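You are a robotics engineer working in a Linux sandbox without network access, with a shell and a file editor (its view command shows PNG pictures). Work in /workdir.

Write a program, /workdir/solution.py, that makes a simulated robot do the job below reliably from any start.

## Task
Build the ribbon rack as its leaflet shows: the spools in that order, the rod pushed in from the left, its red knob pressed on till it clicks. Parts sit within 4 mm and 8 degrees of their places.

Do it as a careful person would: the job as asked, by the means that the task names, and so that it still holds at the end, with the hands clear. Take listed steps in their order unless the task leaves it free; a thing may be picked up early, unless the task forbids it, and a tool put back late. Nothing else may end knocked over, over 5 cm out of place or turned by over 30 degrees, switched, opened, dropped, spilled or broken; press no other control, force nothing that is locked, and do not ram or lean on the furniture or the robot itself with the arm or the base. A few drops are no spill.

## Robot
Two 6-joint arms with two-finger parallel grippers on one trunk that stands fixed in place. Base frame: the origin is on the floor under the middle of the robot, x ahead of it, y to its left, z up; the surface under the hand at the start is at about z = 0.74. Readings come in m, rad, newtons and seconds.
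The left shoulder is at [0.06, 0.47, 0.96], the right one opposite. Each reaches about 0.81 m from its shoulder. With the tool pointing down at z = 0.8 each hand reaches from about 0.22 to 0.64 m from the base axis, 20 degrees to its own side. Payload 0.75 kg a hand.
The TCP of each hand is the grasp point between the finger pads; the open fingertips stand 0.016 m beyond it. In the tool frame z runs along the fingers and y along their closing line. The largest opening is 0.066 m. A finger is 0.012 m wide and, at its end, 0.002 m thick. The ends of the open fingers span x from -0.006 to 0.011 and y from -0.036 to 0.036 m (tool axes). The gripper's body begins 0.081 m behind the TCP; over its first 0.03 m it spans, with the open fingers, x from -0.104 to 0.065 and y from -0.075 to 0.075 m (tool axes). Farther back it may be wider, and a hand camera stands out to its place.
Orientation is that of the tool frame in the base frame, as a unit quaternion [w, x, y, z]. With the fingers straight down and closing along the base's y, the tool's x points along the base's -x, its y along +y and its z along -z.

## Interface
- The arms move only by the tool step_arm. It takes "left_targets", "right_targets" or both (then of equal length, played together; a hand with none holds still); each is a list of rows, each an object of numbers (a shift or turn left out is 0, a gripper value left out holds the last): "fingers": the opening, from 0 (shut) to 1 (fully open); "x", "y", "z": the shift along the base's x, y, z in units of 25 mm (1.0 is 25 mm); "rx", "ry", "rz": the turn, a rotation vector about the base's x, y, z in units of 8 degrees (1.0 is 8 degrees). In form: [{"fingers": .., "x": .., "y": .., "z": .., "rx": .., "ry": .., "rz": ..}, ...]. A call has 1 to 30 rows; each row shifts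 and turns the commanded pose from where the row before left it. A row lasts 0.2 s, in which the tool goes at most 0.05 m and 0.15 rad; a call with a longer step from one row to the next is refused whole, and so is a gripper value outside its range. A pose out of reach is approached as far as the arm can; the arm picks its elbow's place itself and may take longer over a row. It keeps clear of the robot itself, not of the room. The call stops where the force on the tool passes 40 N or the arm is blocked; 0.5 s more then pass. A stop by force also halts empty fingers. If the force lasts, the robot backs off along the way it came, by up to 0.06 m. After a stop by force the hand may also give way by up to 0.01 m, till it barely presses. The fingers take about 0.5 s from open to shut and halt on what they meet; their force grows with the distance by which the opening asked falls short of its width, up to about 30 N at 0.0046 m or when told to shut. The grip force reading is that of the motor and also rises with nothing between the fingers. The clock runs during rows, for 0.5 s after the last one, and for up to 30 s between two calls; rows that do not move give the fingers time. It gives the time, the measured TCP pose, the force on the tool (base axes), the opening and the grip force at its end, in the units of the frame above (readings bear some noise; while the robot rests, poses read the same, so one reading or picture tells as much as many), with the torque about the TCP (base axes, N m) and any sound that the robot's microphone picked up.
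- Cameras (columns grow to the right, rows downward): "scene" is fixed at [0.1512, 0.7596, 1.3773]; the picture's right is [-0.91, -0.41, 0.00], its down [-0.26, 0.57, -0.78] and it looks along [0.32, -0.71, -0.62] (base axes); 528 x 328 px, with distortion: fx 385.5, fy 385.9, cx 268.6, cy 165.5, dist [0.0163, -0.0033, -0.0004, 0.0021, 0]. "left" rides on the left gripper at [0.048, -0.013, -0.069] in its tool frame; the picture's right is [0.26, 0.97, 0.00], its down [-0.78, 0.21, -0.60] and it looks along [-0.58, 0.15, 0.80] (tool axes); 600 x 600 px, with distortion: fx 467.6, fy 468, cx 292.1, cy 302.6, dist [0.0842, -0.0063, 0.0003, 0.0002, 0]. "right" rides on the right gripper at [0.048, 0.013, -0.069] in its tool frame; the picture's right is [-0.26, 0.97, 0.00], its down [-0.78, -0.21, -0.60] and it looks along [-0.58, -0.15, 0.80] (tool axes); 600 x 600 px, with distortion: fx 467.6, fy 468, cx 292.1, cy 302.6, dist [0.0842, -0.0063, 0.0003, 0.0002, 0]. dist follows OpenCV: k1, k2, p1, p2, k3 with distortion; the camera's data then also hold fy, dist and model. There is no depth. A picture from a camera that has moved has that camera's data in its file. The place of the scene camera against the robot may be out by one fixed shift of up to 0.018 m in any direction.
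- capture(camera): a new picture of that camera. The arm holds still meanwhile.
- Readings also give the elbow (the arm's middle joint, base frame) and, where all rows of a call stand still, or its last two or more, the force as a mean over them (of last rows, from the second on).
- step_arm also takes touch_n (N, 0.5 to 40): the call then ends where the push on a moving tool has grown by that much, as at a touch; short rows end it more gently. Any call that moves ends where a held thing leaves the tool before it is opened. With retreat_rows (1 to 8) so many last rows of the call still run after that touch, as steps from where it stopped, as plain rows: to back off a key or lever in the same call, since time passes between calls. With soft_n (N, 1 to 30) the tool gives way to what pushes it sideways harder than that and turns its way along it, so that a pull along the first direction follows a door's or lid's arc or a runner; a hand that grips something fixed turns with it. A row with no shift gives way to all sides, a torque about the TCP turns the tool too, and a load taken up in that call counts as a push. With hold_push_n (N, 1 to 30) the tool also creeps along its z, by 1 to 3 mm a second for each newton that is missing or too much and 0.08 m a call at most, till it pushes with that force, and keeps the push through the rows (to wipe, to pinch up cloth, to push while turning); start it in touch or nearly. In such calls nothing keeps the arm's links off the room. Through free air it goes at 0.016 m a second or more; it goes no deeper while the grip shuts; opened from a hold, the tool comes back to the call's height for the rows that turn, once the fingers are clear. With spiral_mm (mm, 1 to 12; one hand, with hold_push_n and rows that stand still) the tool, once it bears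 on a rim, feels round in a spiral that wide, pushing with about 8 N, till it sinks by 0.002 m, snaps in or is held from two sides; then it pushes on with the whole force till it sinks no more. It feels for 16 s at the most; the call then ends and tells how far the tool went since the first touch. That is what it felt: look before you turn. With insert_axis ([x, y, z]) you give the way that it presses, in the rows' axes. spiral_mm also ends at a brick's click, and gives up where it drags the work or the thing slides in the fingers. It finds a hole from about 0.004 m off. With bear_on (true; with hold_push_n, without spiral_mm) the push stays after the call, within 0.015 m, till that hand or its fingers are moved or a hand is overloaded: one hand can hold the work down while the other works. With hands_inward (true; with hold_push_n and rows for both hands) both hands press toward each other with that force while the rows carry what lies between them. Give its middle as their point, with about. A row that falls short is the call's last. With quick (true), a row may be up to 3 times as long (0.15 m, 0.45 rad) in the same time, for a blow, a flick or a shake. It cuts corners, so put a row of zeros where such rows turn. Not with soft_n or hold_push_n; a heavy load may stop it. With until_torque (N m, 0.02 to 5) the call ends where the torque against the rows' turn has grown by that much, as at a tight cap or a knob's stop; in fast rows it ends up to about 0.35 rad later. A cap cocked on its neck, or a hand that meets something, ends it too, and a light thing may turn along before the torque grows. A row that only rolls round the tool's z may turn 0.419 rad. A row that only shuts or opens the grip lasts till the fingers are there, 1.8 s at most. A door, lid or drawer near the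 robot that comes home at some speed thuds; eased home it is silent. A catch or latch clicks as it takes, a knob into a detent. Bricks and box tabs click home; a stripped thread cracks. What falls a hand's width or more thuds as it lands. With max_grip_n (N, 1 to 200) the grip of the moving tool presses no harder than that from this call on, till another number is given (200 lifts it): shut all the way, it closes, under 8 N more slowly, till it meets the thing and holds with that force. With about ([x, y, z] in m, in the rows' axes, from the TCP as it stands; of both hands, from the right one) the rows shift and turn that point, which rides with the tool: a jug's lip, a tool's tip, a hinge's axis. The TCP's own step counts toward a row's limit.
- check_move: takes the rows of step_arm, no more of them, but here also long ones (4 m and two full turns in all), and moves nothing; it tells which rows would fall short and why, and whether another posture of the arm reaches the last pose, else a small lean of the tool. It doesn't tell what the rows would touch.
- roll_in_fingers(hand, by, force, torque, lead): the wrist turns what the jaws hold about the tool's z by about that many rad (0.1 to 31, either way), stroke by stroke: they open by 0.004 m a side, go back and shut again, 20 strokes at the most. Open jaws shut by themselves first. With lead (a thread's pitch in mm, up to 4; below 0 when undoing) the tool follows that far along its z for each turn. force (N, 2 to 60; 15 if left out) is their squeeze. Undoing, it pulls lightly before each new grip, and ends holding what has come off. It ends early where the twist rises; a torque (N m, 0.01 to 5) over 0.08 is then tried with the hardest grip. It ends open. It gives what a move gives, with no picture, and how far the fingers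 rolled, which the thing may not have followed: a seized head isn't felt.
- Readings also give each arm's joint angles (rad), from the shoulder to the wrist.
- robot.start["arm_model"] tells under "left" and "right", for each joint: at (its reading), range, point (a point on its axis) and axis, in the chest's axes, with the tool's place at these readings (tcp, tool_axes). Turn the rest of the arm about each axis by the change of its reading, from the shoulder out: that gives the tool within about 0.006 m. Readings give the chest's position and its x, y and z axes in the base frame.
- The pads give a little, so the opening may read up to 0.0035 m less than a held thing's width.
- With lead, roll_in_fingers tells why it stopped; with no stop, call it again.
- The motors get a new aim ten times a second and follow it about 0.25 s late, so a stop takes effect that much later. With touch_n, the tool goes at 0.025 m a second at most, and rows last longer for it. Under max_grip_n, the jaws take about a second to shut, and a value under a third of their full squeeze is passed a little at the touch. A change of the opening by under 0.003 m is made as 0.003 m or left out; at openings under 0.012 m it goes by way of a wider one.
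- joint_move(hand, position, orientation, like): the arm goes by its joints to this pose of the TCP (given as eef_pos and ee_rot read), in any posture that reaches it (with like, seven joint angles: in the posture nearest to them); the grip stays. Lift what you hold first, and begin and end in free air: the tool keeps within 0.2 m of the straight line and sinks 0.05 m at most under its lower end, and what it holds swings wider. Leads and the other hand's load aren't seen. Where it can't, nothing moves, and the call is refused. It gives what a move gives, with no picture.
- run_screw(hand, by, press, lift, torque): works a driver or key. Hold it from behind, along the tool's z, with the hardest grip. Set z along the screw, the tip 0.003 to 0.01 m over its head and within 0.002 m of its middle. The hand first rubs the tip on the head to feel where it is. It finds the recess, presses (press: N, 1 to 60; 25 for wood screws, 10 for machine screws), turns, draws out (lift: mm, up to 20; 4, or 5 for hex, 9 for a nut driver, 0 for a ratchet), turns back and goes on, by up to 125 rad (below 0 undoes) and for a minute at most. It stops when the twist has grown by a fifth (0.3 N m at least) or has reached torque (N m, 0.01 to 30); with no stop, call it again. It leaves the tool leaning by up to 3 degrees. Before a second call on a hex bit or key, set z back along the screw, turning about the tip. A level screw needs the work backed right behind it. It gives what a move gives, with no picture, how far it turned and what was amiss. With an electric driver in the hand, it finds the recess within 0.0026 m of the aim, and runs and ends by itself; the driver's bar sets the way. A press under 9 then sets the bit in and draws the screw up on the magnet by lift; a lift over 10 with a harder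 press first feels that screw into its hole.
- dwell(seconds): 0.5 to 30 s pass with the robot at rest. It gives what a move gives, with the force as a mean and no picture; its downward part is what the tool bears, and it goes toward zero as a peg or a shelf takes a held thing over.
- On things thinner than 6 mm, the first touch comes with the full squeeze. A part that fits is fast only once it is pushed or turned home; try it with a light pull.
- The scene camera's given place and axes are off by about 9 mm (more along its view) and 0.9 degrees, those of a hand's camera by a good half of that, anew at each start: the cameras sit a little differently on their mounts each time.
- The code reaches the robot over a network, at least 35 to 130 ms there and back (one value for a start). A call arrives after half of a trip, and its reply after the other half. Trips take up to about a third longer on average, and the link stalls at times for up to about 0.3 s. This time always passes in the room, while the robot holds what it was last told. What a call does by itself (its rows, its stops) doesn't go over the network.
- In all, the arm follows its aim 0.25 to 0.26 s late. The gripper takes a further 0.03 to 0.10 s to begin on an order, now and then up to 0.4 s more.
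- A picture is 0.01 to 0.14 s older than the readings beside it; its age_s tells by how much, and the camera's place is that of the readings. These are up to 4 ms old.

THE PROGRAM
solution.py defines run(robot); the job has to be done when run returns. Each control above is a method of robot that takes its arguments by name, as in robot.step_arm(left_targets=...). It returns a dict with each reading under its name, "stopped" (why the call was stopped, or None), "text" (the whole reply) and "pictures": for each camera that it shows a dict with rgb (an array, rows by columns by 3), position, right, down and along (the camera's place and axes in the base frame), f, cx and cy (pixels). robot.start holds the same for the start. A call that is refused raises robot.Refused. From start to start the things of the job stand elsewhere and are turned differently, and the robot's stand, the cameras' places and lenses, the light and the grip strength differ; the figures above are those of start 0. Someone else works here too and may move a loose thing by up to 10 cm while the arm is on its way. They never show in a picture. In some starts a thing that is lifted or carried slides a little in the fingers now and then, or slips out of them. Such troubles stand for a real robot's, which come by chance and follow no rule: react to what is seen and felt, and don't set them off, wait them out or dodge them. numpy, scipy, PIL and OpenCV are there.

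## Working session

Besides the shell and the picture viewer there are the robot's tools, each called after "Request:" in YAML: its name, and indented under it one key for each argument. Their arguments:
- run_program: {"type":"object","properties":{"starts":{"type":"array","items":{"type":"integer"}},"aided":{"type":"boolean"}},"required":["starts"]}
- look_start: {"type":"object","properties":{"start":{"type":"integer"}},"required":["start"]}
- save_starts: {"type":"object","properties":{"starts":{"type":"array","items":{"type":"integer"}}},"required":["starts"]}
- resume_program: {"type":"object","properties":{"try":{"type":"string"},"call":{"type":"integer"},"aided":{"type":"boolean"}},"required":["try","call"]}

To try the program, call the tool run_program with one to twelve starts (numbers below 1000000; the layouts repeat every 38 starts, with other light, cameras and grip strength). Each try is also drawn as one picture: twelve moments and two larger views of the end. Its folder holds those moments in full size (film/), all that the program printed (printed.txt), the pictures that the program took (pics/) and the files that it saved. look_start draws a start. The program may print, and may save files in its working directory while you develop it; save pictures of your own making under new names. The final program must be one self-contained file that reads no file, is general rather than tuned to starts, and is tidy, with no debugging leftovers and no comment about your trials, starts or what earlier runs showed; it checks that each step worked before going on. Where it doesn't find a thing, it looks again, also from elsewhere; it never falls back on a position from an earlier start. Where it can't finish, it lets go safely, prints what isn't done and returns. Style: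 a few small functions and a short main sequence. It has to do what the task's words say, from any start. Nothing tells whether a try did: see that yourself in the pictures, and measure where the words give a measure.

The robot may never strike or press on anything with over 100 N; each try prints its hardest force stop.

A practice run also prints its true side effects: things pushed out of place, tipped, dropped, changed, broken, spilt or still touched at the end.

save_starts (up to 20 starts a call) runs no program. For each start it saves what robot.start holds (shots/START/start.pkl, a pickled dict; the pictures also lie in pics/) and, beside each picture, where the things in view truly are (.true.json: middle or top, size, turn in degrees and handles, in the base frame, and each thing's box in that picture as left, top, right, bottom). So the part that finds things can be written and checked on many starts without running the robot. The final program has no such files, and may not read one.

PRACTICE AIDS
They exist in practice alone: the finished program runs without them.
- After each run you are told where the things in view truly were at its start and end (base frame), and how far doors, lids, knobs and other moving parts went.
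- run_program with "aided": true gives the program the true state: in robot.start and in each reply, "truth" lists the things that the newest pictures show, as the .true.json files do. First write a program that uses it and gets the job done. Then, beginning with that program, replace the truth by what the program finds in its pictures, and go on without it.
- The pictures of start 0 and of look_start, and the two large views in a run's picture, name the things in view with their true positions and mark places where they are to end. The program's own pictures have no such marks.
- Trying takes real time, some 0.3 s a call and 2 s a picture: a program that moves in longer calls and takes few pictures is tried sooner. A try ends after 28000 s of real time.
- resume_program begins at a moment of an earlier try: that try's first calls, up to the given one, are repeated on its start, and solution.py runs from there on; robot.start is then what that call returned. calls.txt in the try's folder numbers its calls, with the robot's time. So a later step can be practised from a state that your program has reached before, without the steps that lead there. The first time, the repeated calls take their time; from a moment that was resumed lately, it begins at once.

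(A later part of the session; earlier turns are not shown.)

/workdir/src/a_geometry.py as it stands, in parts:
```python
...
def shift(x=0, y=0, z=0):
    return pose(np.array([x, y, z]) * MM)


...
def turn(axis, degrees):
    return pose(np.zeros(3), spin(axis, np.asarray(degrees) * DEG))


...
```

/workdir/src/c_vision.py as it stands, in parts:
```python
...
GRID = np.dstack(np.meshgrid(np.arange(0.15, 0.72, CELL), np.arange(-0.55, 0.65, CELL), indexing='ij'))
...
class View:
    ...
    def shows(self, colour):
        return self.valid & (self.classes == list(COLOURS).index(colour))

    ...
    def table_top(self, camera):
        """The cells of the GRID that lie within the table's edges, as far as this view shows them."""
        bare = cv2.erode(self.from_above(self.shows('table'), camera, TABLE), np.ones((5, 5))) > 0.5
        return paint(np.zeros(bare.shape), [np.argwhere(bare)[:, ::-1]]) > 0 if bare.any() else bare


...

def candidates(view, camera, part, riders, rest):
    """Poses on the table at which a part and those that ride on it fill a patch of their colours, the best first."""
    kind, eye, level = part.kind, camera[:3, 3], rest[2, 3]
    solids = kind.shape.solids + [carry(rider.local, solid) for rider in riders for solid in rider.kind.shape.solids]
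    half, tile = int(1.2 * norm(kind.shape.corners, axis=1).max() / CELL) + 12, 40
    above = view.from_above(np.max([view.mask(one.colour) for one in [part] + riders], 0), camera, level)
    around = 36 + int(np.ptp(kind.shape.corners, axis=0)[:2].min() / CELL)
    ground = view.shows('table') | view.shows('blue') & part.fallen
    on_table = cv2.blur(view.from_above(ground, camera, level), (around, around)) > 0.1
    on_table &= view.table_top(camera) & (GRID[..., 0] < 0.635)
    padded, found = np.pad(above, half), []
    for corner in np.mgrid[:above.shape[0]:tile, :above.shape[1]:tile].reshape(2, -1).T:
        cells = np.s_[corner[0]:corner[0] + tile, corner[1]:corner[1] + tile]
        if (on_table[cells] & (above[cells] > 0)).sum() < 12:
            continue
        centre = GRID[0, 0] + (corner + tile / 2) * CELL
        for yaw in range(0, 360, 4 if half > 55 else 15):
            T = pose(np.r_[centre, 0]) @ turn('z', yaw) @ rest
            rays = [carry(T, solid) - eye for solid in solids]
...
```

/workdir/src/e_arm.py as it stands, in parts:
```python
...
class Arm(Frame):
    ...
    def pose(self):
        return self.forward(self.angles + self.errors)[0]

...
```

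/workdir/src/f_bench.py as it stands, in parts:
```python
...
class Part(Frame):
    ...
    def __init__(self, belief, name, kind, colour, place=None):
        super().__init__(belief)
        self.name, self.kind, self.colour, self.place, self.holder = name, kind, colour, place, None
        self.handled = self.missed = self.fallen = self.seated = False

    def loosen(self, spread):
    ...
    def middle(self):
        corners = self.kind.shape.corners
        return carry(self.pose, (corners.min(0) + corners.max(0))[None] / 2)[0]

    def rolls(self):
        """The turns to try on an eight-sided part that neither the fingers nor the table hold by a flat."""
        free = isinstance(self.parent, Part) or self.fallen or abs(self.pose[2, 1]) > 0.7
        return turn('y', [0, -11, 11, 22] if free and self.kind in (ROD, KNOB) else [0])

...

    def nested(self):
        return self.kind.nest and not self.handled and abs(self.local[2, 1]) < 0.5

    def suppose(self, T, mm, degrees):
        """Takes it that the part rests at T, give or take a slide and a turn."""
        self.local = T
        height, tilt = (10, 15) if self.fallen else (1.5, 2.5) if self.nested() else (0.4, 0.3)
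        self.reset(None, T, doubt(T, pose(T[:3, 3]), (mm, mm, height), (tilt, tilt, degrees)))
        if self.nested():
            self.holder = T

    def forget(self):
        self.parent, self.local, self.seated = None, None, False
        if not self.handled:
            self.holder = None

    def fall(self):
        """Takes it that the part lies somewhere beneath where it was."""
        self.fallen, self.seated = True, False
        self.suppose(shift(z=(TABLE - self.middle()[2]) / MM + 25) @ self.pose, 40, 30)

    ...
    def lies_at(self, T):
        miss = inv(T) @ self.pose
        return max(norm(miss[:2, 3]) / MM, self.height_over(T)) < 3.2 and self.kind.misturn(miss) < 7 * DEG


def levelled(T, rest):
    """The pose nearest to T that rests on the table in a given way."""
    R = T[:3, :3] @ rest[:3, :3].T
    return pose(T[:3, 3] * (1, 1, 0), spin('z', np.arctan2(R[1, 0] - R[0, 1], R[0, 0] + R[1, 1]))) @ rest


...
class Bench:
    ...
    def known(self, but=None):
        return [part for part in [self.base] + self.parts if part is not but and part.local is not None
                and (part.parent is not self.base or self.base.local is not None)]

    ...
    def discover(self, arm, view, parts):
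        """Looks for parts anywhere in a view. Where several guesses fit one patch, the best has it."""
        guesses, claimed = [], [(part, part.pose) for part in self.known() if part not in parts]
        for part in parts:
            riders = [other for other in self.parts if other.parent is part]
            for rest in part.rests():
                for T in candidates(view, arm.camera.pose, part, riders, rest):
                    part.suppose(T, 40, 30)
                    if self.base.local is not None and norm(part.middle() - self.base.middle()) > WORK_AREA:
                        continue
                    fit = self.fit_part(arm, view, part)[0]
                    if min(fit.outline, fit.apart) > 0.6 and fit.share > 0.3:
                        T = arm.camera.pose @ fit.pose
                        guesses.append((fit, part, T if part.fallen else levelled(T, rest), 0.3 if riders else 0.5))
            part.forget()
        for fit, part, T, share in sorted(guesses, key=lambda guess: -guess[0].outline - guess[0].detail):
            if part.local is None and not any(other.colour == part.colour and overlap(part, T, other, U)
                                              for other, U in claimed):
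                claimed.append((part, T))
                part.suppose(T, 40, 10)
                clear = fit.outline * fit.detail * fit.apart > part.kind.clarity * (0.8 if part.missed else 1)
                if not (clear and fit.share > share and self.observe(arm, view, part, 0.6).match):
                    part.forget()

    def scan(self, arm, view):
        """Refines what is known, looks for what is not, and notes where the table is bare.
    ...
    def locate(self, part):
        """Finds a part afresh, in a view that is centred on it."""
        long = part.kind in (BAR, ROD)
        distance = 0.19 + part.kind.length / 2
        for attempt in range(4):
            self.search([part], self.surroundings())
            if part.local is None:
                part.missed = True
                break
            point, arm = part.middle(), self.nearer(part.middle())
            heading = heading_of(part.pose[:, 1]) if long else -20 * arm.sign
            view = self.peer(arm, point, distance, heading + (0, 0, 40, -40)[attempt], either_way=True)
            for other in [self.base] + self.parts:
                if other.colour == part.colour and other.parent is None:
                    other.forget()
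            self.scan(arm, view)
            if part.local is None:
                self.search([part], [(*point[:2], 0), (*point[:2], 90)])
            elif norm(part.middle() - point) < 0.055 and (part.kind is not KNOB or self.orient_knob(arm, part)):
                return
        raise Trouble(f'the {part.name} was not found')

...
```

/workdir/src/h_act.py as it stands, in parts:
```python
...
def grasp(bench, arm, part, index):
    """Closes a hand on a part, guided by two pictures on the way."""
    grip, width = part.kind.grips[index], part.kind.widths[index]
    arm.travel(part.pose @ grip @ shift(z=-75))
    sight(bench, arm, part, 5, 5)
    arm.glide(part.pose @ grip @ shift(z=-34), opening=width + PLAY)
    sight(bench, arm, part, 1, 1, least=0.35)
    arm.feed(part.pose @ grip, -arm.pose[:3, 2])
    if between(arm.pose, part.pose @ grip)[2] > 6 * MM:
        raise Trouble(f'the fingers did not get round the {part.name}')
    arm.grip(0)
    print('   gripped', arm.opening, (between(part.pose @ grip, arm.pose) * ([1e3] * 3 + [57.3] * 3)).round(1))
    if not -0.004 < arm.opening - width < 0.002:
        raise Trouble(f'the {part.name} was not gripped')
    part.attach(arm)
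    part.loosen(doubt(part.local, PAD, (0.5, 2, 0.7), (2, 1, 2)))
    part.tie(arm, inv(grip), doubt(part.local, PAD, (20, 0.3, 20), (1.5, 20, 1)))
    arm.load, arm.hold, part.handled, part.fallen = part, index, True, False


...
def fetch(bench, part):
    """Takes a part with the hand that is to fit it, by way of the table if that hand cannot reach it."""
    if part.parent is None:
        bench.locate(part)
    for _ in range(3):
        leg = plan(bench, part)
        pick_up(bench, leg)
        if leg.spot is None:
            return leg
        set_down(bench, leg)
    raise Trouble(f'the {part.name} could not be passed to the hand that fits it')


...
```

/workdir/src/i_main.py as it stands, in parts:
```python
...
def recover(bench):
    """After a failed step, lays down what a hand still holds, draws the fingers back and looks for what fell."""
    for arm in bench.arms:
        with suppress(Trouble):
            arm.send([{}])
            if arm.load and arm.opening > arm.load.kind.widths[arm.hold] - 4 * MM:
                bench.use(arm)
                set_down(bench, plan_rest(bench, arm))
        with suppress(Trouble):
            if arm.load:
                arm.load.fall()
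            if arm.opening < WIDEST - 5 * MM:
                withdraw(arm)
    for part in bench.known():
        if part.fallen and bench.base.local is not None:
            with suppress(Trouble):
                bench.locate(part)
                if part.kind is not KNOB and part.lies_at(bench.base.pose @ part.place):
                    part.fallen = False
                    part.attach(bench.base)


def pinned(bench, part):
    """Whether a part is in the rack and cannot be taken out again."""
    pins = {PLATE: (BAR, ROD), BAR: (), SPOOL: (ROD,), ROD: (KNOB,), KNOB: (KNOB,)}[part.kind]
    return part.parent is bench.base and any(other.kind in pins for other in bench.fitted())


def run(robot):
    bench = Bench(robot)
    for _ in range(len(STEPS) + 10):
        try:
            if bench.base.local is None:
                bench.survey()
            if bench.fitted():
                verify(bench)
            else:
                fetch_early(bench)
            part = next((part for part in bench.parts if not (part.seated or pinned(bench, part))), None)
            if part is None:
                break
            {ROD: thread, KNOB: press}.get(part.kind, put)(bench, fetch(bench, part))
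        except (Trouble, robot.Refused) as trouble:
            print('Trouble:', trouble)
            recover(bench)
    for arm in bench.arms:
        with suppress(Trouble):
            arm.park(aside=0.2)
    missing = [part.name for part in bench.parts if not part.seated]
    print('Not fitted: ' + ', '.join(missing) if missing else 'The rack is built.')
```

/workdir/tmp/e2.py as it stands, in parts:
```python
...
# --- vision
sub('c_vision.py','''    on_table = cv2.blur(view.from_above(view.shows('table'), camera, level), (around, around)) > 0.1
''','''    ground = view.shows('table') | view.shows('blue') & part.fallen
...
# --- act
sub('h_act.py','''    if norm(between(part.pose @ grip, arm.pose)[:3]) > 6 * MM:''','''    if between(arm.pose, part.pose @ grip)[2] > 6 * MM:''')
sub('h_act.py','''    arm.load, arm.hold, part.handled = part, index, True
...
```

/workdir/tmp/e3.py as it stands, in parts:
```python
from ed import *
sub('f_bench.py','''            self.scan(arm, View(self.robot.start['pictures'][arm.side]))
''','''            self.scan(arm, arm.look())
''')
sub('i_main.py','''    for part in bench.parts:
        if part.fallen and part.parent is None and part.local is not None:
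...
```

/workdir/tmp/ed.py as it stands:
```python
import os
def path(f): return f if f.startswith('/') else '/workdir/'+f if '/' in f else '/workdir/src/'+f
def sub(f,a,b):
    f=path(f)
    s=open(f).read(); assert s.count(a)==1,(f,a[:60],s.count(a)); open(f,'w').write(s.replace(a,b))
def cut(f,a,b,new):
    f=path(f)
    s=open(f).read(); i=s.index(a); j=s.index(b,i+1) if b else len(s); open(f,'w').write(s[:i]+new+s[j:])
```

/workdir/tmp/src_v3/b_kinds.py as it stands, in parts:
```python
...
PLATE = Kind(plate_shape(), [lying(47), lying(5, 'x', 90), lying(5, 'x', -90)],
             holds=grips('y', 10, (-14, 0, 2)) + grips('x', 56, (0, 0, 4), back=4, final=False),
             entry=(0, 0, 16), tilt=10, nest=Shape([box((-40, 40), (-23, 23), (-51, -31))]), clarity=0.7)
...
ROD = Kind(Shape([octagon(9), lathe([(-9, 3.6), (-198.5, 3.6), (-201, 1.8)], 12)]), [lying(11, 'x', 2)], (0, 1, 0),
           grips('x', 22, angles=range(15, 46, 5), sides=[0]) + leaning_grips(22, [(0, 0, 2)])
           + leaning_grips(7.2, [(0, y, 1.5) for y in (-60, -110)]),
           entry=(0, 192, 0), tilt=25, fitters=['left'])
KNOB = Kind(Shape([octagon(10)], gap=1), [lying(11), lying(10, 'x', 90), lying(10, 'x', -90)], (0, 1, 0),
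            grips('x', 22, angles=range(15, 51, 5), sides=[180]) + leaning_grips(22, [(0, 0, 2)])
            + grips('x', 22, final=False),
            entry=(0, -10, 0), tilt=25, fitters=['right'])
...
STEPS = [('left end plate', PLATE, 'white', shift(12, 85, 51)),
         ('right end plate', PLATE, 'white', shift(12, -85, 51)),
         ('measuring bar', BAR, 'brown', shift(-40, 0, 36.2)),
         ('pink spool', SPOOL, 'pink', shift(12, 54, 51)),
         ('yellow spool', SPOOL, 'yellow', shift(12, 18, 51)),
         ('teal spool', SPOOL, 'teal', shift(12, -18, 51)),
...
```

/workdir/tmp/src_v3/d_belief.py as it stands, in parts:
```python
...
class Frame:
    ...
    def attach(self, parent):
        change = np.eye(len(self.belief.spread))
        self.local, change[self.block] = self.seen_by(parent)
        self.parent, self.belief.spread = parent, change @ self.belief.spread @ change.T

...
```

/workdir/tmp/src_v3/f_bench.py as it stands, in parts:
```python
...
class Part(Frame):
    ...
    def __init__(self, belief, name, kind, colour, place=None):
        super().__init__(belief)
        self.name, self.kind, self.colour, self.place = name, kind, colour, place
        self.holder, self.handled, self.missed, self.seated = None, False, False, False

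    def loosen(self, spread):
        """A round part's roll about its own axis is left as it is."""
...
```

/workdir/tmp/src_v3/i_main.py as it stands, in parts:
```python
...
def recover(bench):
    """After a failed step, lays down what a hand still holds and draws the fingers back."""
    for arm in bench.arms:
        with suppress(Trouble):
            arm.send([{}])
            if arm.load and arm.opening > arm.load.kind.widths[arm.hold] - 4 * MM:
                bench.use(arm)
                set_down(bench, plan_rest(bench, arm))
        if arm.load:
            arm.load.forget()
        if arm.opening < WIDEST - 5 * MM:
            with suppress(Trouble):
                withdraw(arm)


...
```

View /workdir/tmp/a.png

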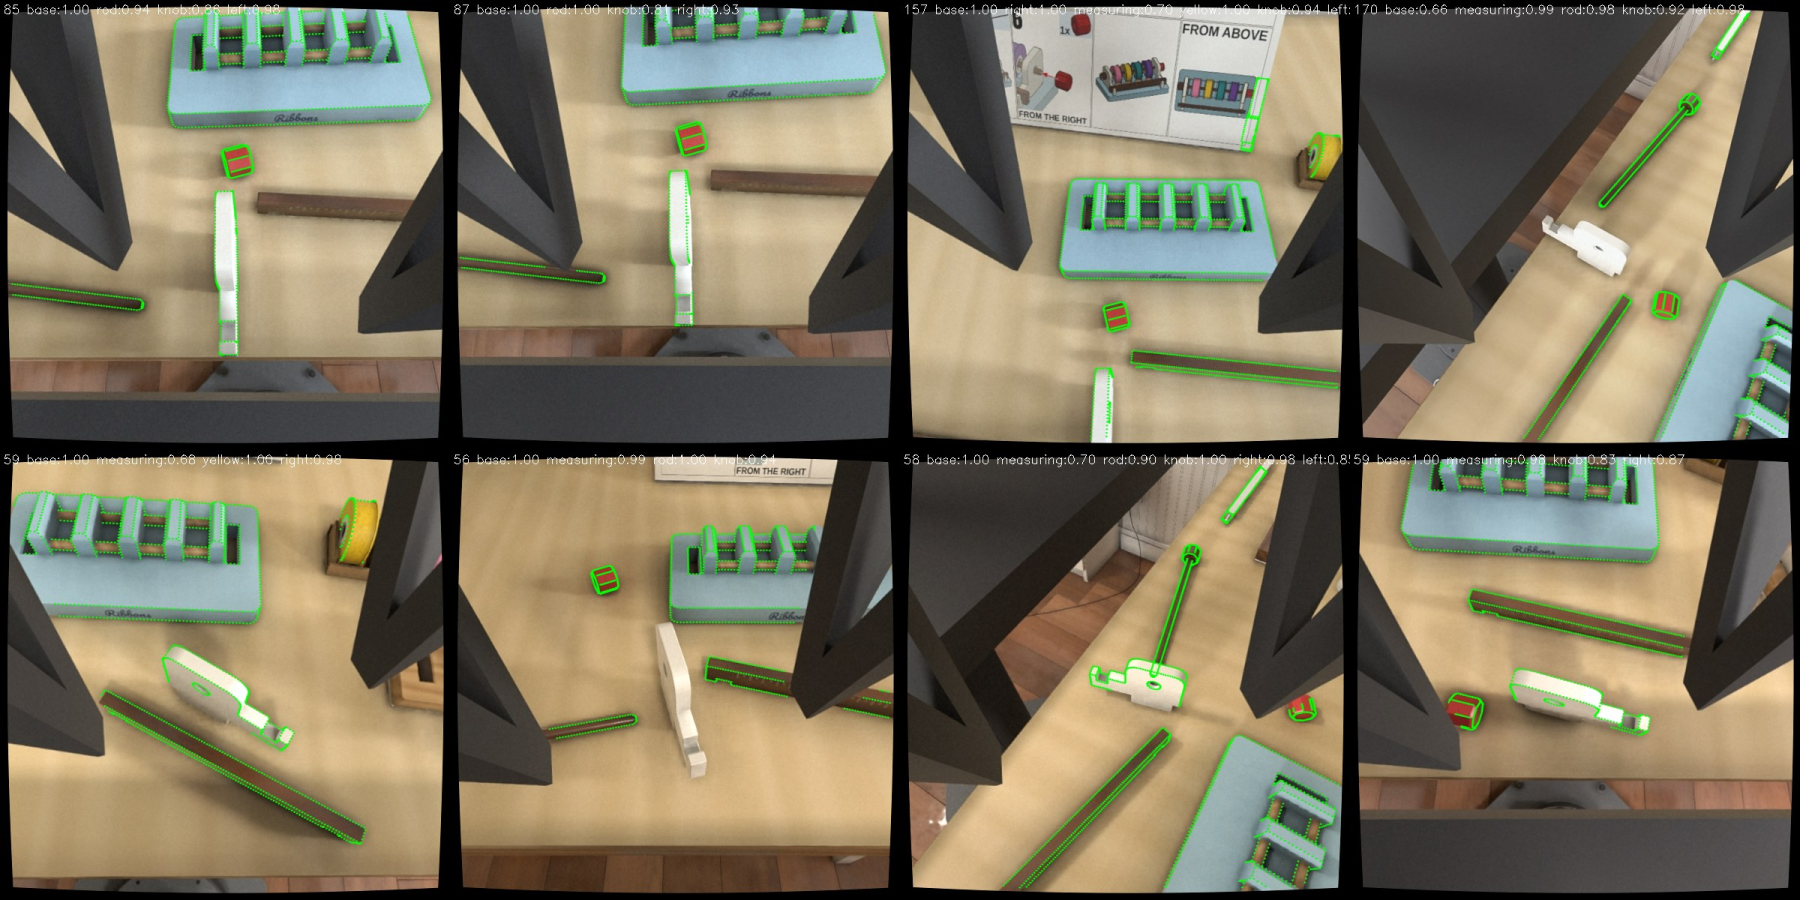

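```bash
cd /workdir; for r in 1043 1047 1055; do echo "### $r"; awk '/== thread/{f=1} f{print} /out 154/{if(f) exit}' runs/027_start$r/log.txt | grep -E " rod |base|==|feed|entry|out|caught|jolt" | sed -E 's/ +/ /g; s/at \[[^]]*\] //; s/ d [0-9.]+//' | cut -c1-135 | awk '/feed/{printf "%s", substr($0,6); next} {print}' | tail -n +6 | head -16; done; grep -h "entry" runs/02[567]_*/log.txt | tr -s ' ' | awk '{printf "%s;", $0}' | sed 's/ entry//g'
```

```text
### 1043
 ov111 #534 r rod ok m 1.00 sh 0.92 su 1 step [-0.2 -0.6 -0.4 -0.2 0. 0.1] yaw 89.5 ERR [ 1.9 -0.9 -1.2] (yaw 13.0 tilt 90)
 ov112 #535 l base ok m 0.88 sh 0.17 su 0 step [ 0.9 0.4 -0.2 0. -0. 0. ] yaw 89.6 ERR [ 1.1 -1. 0.2] (yaw -90.0 tilt 0)
 ov112 #535 l rod ok m 0.54 sh 0.91 su 1 step [-0.2 -0. 0.5 0.1 -0. -0.1] yaw 89.3 ERR [ 2.6 -1. -0.9] (yaw 14.0 tilt 90)
 ov113 #537 r base ok m 0.97 sh 0.36 su 0 step [-0.2 -0. 0. -0. 0. 0. ] yaw 89.6 ERR [ 1.1 -0.9 0.2] (yaw -90.0 tilt 0)
 ov113 #537 r rod ok m 1.00 sh 0.92 su 0 step [-0. 0. -0.1 -0.1 0. 0. ] yaw 89.8 ERR [ 1.4 -1.8 -0.1] (yaw 180.0 tilt 90)
 ov114 #538 l base ok m 0.95 sh 0.15 su 0 step [-0.2 -0. -0.1 -0. 0. -0.1] yaw 89.6 ERR [ 1.1 -0.8 0.2] (yaw -90.0 tilt 0)
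 ov114 #538 l rod ok m 0.47 sh 0.91 su 0 step [-0.1 -0.1 0. 0.1 0. 0. ] yaw 89.8 ERR [ 2.7 -1.5 -0.7] (yaw 179.0 tilt 90)
 [ 0.5 22.5 -1.5] [-1. 20. -1.7] [-1. 18.3 -0.8] [-0.2 17. 0.3] [ 0.1 14.3 1.5] [ 0.2 12.2 0.4] [ 0.9 9.9 -0.3] [ 0.6 7.7 -0.1] [0.4 4.5 0.1] [0.1 1.6 0.1] entry [ -0.5 -13.4 0.2 0.2 -0. -0.3]
 ov115 #550 r base ok m 0.99 sh 0.36 su 0 step [-0.1 0. 0. -0. 0. 0. ] yaw 89.6 ERR [ 1.2 -0.8 0.2] (yaw -90.0 tilt 0)
 ov115 #550 r rod ok m 1.00 sh 0.80 su 0 step [ 0. 0.1 0.3 -0.3 -0. 0. ] yaw 89.6 ERR [ 1.4 -1. 0.2] (yaw 96.0 tilt 90)
 ov116 #551 l base ok m 0.93 sh 0.16 su 0 step [-0.3 0.1 -0.2 -0. 0. -0.1] yaw 89.5 ERR [ 1.2 -0.9 0.2] (yaw -90.0 tilt 0)
 ov116 #551 l rod ok m 0.66 sh 0.88 su 0 step [-0. -0.1 -0.1 -0.1 -0. -0. ] yaw 89.5 ERR [ 2.7 -0.8 -0.2] (yaw 90.0 tilt 90)
 out 180 [ 1.4 186.2 0.3] yaw 89.4 ERR [ 1.3 -0.9 0.2] (yaw -90.0 tilt 0)
rod caught 180 [ 1.4 186.2 0.3]
 ov117 #554 r base ok m 0.99 sh 0.37 su 0 step [-0.1 0.2 0. -0. 0. 0.1] yaw 89.5 ERR [ 1.3 -0.7 0.2] (yaw -90.0 tilt 0)
 ov117 #554 r rod ok m 1.00 sh 0.81 su 0 step [-0.1 0.3 -0.1 -0.5 0. 0. ] yaw 89.4 ERR [ 2.2 -1.2 0.2] (yaw -39.0 tilt 90)
### 1047
 ov111 #557 r base ok m 0.99 sh 0.38 su 0 step [-0.2 -0.1 0.1 0. -0. -0. ] yaw 90.1
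 ov111 #557 r rod ok m 1.00 sh 0.92 su 1 step [-0.3 -0.9 -1. 0. 0. 0. ] yaw 89.9 ERR [ 1.8 -0.8 -0.2] (yaw -33.0 tilt 90)
 ov112 #558 l base ok m 0.85 sh 0.12 su 0 step [ 0.5 0.3 -0.3 0. -0. -0.1] yaw 90.0
 ov112 #558 l rod ok m 0.63 sh 0.49 su 1 step [ 0. 0.3 0.4 0.1 -0. 0.2] yaw 89.9 ERR [ 1.6 -1.1 -0.9] (yaw -77.0 tilt 90)
 ov113 #560 r base ok m 1.00 sh 0.37 su 0 step [-0. -0.1 0.1 0. -0. 0.1] yaw 90.0
 ov113 #560 r rod ok m 1.00 sh 0.92 su 0 step [-0. 0.2 -0.2 0.1 0. -0. ] yaw 90.0 ERR [ 1.7 -0.7 -0.8] (yaw -79.0 tilt 90)
 ov114 #561 l base NO m 0.92 sh 0.12 su 0 step [ 0. -0. -0. 0. -0. -0.1] yaw 90.1
 ov114 #561 l rod ok m 0.70 sh 0.49 su 0 step [ 0. 0. 0.2 0. -0. 0.1] yaw 90.1 ERR [ 2.1 -1.4 -1.1] (yaw -86.0 tilt 90)
 [ 0.5 21.8 0.1] [-1.2 18.5 -0.4] [-0.9 17.2 -0.4] [-2.8 14.4 -0.6] [-1.5 12.5 -0.4] [ 0.3 11.7 -0.2] [-0.6 8.7 -0.1] [-0.3 5.5 -0.5] [ 0.1 3.2 -0.3] [ 1.1 2.4 -0.5] [ 1.2 2.3 -0.5] [ 1.6 2.1 -1.1] entry [ 1.7 -11. -0.7 0.3 0.2 0.1]
 ov115 #575 r base ok m 0.92 sh 0.40 su 1 step [ 0.1 -1.1 -0. 0. -0. -0.3] yaw 89.7
 ov115 #575 r rod ok m 1.00 sh 0.82 su 1 step [-0.1 0.1 -0.4 1.3 0. -0. ] yaw 91.0 ERR [ 0.6 -1.2 0.3] (yaw 90.0 tilt 92)
 ov116 #576 l base NO m 0.93 sh 0.11 su 0 step [-0. 0.2 -0.2 -0. 0. -0.1] yaw 89.7
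 ov116 #576 l rod ok m 0.68 sh 0.51 su 1 step [ 0. 0.1 0.2 0. -0. 0.2] yaw 91.2 ERR [ 1.4 -1.4 -0.1] (yaw 90.0 tilt 92)
 out 180 [ -0.7 190. -2.6] yaw 89.7
rod caught 180 [ -0.7 190. -2.6]
 ov117 #579 r base ok m 0.99 sh 0.37 su 0 step [-0. -0.3 0. 0. -0. -0. ] yaw 89.7
### 1055
 ov119 #606 r rod ok m 0.97 sh 0.64 su 8 step [-0.2 -1.2 -0. 4. -0. -0.3] yaw 88.9 ERR [ 0. -3.1 3.3] (yaw 78.0 tilt 95)
 ov120 #607 l base NO m 1.00 sh 0.11 su 5 step [-5. -1.2 -1.7 0.2 0.1 -0.7] yaw 89.5 ERR [ 2.5 -2.6 0.2] (yaw -90.0 tilt 0)
 ov120 #607 l rod ok m 0.65 sh 0.91 su 0 step [-0.1 -0. -0.1 -0.1 -0. -0. ] yaw 89.4 ERR [ 3.1 -1.7 0.9] (yaw 78.0 tilt 95)
 ov121 #609 r base ok m 1.00 sh 0.35 su 0 step [ 0.4 -0.2 0. -0. 0. -0.1] yaw 89.4 ERR [ 2.6 -2.8 0.2] (yaw -90.0 tilt 0)
 ov121 #609 r rod ok m 0.96 sh 0.70 su 1 step [ 0.4 -1.1 -0.2 0.4 -0. -0. ] yaw 89.6 ERR [ 2.6 -2.9 1.3] (yaw 36.0 tilt 91)
 ov122 #610 l base ok m 0.96 sh 0.14 su 2 step [-1.2 0.2 -1.1 0. 0.1 -0.2] yaw 89.3 ERR [ 2.3 -2.4 0.2] (yaw -90.0 tilt 0)
 ov122 #610 l rod ok m 0.67 sh 0.91 su 1 step [ 0. 0.2 0.2 -0. -0. 0.2] yaw 89.7 ERR [ 4.4 -2.5 1. ] (yaw 36.0 tilt 91)
 [ 2.3 21.9 -2.9] [-4. 21.3 -1.3] [-1.5 19.7 -0.4] [-0.5 18.2 -0.1] [-1.1 15.4 -0.1] [ 0.4 13.7 -0.2] [ 0.3 10.2 -0.6] [-0.6 6.9 -0.2] [-1. 4.1 -0.6] [-1.3 2.8 -0. ] entry [ -0. -12.3 1.1 0.3 0.5 -0.2]
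 ov123 #622 r base ok m 1.00 sh 0.34 su 0 step [0.4 0.2 0. 0. 0. 0. ] yaw 89.2 ERR [ 2.7 -2.1 0.2] (yaw -90.0 tilt 0)
 ov123 #622 r rod ok m 0.99 sh 0.75 su 0 step [ 0.2 -0.3 0.1 -0.6 -0. -0. ] yaw 89.3 ERR [ 3.1 -3. 0.4] (yaw -24.0 tilt 90)
 ov124 #623 l base ok m 0.96 sh 0.13 su 0 step [-0.5 0.1 -0.3 -0. 0.1 -0.1] yaw 89.1 ERR [ 2.6 -2.1 0.2] (yaw -90.0 tilt 0)
 ov124 #623 l rod ok m 0.74 sh 0.87 su 0 step [ 0. 0.3 0. -0.1 -0. -0.1] yaw 89.3 ERR [ 5.6 -1.8 -0.1] (yaw -30.0 tilt 90)
 out 180 [ 0.4 186.4 -0.3] yaw 89.0 ERR [ 2.6 -2.1 0.2] (yaw -90.0 tilt 0)
rod caught 180 [ 0.4 186.4 -0.3]
 ov125 #626 r base ok m 1.00 sh 0.34 su 0 step [0.2 0.1 0. 0. 0. 0.1] yaw 89.1 ERR [ 2.9 -2. 0.2] (yaw -90.0 tilt 0)
 ov125 #626 r rod ok m 0.99 sh 0.78 su 0 step [-0. -0.1 -0.3 -0.7 0. 0. ] yaw 89.3 ERR [ 4.4 -2.7 -0.1] (yaw -45.0 tilt 89)
 [ 0.9 -12.2 1.3 -0. 0.3 -0.1]; [ 0.2 -12.8 0.7 -0. 0.1 0.2]; [ -0.4 -13.5 -0. 0.1 0. -0.4]; [ -0.4 -12.3 -0.1 -0.2 0.4 0.1]; [ 0.8 -12.8 3.4 0. 0.3 -0.5]; [ 0.2 -12.6 0.3 -0.1 0.3 -0.3]; [ 0.9 -12.1 0.1 -0. -0.1 -0.2]; [ 0. -12.4 1.2 0. -0.2 -0.2]; [ 0.9 -13.3 2.9 -0.2 -0.1 0.1]; [ 0.2 -12.7 0.7 -0.1 0.2 0.1]; [ 0.6 -12.8 -0.1 -0.1 0.4 0.1]; [ 1.2 -12.5 1. -0.1 0.7 0.3]; [ -0.3 -13.4 1.7 -0.1 -0. 0.2]; [ 0.5 -13.2 -0.8 -0. 0.2 0.2]; [ 0.4 -12.7 0.3 0.2 -0.1 0.4]; [ -1.6 -12.7 0.9 0.2 -0.3 0.1]; [ -0.5 -12.5 -0.2 0.1 0.2 -0.3]; [ 0.4 -12.5 2.3 -0.1 0.4 0.1]; [ 1.1 -12.6 0.5 -0. 0.2 -0.2]; [ 0.9 -12.3 -0.3 0. -0.1 0.1]; [ -0.7 -12. 0.2 0.1 0.5 -0.2]; [ -0.8 -12.6 -0.3 0.1 0.2 0.1]; [ 0.1 -12. 0.7 -0.2 0.4 0.1]; [ -0.5 -13.4 0.2 0.2 -0. -0.3]; [ -0. -12.8 -0.3 0.2 0.1 0.2]; [ 1.7 -12.3 -0.1 -0.2 0.2 0.5]; [ 0. -12.1 1. 0.2 0.4 -0.2]; [ 1.7 -11. -0.7 0.3 0.2 0.1]; [ 0.9 -12.7 -0.3 0.1 0.2 0.2]; [ 0.8 -13.4 -1.2 0.1 0.4 -0.2]; [ -0. -12.3 1.1 0.3 0.5 -0.2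]; [ -0.1 -13.3 1.1 0.1 0.3 -0.2]; [ -0.1 -12.1 1.4 0.4 0.3 -0.5];
```

```bash
cd /workdir/tmp; cat > e4.py <<'E'
from ed import *
sub('c_vision.py','def candidates(view, camera, part, riders, rest):','def candidates(view, camera, part, riders, rest, area):')
sub('c_vision.py','''    ground = view.shows('table') | view.shows('blue') & part.fallen
''','''    ground = view.shows('table') | view.shows('blue') & (part.fell is not None)
''')
sub('c_vision.py','''    on_table &= view.table_top(camera) & (GRID[..., 0] < 0.635)
''','''    on_table &= area & view.table_top(camera) & (GRID[..., 0] < 0.635)
''')
sub('f_bench.py','''        self.name, self.kind, self.colour, self.place, self.holder = name, kind, colour, place, None
        self.handled = self.missed = self.fallen = self.seated = False
''','''        self.name, self.kind, self.colour, self.place = name, kind, colour, place
        self.holder = self.fell = None
        self.handled = self.missed = self.seated = False
''')
cut('f_bench.py','    def rolls(self):','    def nested(self):','''    def askew(self, points):
        """Whether the part may lie at any angle and on other things at these points, as it fell near them."""
        return self.fell is not None and norm(points[..., :2] - self.fell[:2], axis=-1) < 0.13

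    def rolls(self):
        """The turns to try on an eight-sided part that neither the fingers nor the table hold by a flat."""
        free = isinstance(self.parent, Part) or self.askew(self.middle()) or abs(self.pose[2, 1]) > 0.7
        return turn('y', [0, -11, 11, 22] if free and self.kind in (ROD, KNOB) else [0])

    def rests(self):
        """The ways to lie that are worth looking for, each with the cells of the GRID where it is."""
        upright, *others = self.kind.rests
        if self.kind.nest and not self.handled:
            upright = shift(z=4) @ upright
        rests = [(rest, True) for rest in [upright] + others * (self.handled or self.missed)]
        if self.fell is not None:
            tilts = [np.eye(4), *turn('x', [-28, 28]), *turn('y', [-28, 28])]
            rests += [(shift(z=rise) @ pose(rest[:3, 3], (tilt @ rest)[:3, :3]), self.askew(GRID))
                      for rest in self.kind.rests for tilt in tilts for rise in (6, 28)]
        return rests

''')
sub('f_bench.py','''(10, 15) if self.fallen else''','''(10, 15) if self.askew(self.middle()) else''')
sub('f_bench.py','''        self.local = T
        height''','''        self.parent, self.local = None, T
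        height''')
sub('f_bench.py','''        self.fallen, self.seated = True, False
''','''        self.fell, self.seated = self.middle(), False
''')
sub('f_bench.py','''            for rest in part.rests():
                for T in candidates(view, arm.camera.pose, part, riders, rest):''','''            for rest, area in part.rests():
                for T in candidates(view, arm.camera.pose, part, riders, rest, area):''')
sub('f_bench.py','''                        guesses.append((fit, part, T if part.fallen else levelled(T, rest), 0.3 if riders else 0.5))
            part.forget()
        for fit, part, T, share in sorted(guesses, key=lambda guess: -guess[0].outline - guess[0].detail):
''','''                        T = T if part.askew(part.middle()) else levelled(T, rest)
                        guesses.append((fit, part, T, 0.3 if riders else 0.5))
            part.forget()
        guesses.sort(key=lambda guess: -guess[0].outline - guess[0].detail - 0.2 * (guess[1].kind is PLATE) * guess[1].handled)
        for fit, part, T, share in guesses:
''')
sub('f_bench.py','''            for other in [self.base] + self.parts:
                if other.colour == part.colour and other.parent is None:
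                    other.forget()
            self.scan(arm, view)
            if part.local is None:
''','''            part.forget()
            self.scan(arm, view)
            if part.local is None:
                if attempt and part is not self.base:
                    part.fell = point
''')
sub('h_act.py','''part.handled, part.fallen = part, index, True, False''','''part.handled, part.fell = part, index, True, None''')
sub('h_act.py','''    if part.parent is None:
        bench.locate(part)
    for _ in range(3):
        leg = plan''','''    for _ in range(3):
        leg = plan''')
cut('i_main.py','''    for part in bench.known():
        if part.fallen''','def pinned','''

''')
sub('i_main.py','''draws the fingers back and looks for what fell."""''','''and draws the fingers back."""''')
sub('i_main.py','''lays down what a hand still holds, and''','''lays down what a hand still holds and''')
sub('i_main.py','''def run(robot):''','''def build_in(bench, part):
    """Finds, fetches and fits a part, unless it has fallen into its place."""
    if part.parent is None:
        bench.locate(part)
        if part.kind is not KNOB and part.lies_at(bench.base.pose @ part.place):
            return part.attach(bench.base)
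    {ROD: thread, KNOB: press}.get(part.kind, put)(bench, fetch(bench, part))


def run(robot):''')
sub('i_main.py','''            {ROD: thread, KNOB: press}.get(part.kind, put)(bench, fetch(bench, part))
        except''','''            build_in(bench, part)
        except''')
sub('i_main.py','len(STEPS) + 10','len(STEPS) + 12')
E
python3 e4.py; sed -n '/def locate/,/def orient/p' ../src/f_bench.py; sed -n '/^def recover/,$p' ../src/i_main.py
```

```text
    def locate(self, part):
        """Finds a part afresh, in a view that is centred on it."""
        long = part.kind in (BAR, ROD)
        distance = 0.19 + part.kind.length / 2
        for attempt in range(4):
            self.search([part], self.surroundings())
            if part.local is None:
                part.missed = True
                break
            point, arm = part.middle(), self.nearer(part.middle())
            heading = heading_of(part.pose[:, 1]) if long else -20 * arm.sign
            view = self.peer(arm, point, distance, heading + (0, 0, 40, -40)[attempt], either_way=True)
            part.forget()
            self.scan(arm, view)
            if part.local is None:
                if attempt and part is not self.base:
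                    part.fell = point
                self.search([part], [(*point[:2], 0), (*point[:2], 90)])
            elif norm(part.middle() - point) < 0.055 and (part.kind is not KNOB or self.orient_knob(arm, part)):
                return
        raise Trouble(f'the {part.name} was not found')

    def orient_knob(self, arm, knob):
def recover(bench):
    """After a failed step, lays down what a hand still holds and draws the fingers back."""
    for arm in bench.arms:
        with suppress(Trouble):
            arm.send([{}])
            if arm.load and arm.opening > arm.load.kind.widths[arm.hold] - 4 * MM:
                bench.use(arm)
                set_down(bench, plan_rest(bench, arm))
        with suppress(Trouble):
            if arm.load:
                arm.load.fall()
            if arm.opening < WIDEST - 5 * MM:
                withdraw(arm)


def pinned(bench, part):
    """Whether a part is in the rack and cannot be taken out again."""
    pins = {PLATE: (BAR, ROD), BAR: (), SPOOL: (ROD,), ROD: (KNOB,), KNOB: (KNOB,)}[part.kind]
    return part.parent is bench.base and any(other.kind in pins for other in bench.fitted())


def build_in(bench, part):
    """Finds, fetches and fits a part, unless it has fallen into its place."""
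    if part.parent is None:
        bench.locate(part)
        if part.kind is not KNOB and part.lies_at(bench.base.pose @ part.place):
            return part.attach(bench.base)
    {ROD: thread, KNOB: press}.get(part.kind, put)(bench, fetch(bench, part))


def run(robot):
    bench = Bench(robot)
    for _ in range(len(STEPS) + 12):
        try:
            if bench.base.local is None:
                bench.survey()
            if bench.fitted():
                verify(bench)
            else:
                fetch_early(bench)
            part = next((part for part in bench.parts if not (part.seated or pinned(bench, part))), None)
            if part is None:
                break
            build_in(bench, part)
        except (Trouble, robot.Refused) as trouble:
            print('Trouble:', trouble)
            recover(bench)
    for arm in bench.arms:
        with suppress(Trouble):
            arm.park(aside=0.2)
    missing = [part.name for part in bench.parts if not part.seated]
    print('Not fitted: ' + ', '.join(missing) if missing else 'The rack is built.')
```

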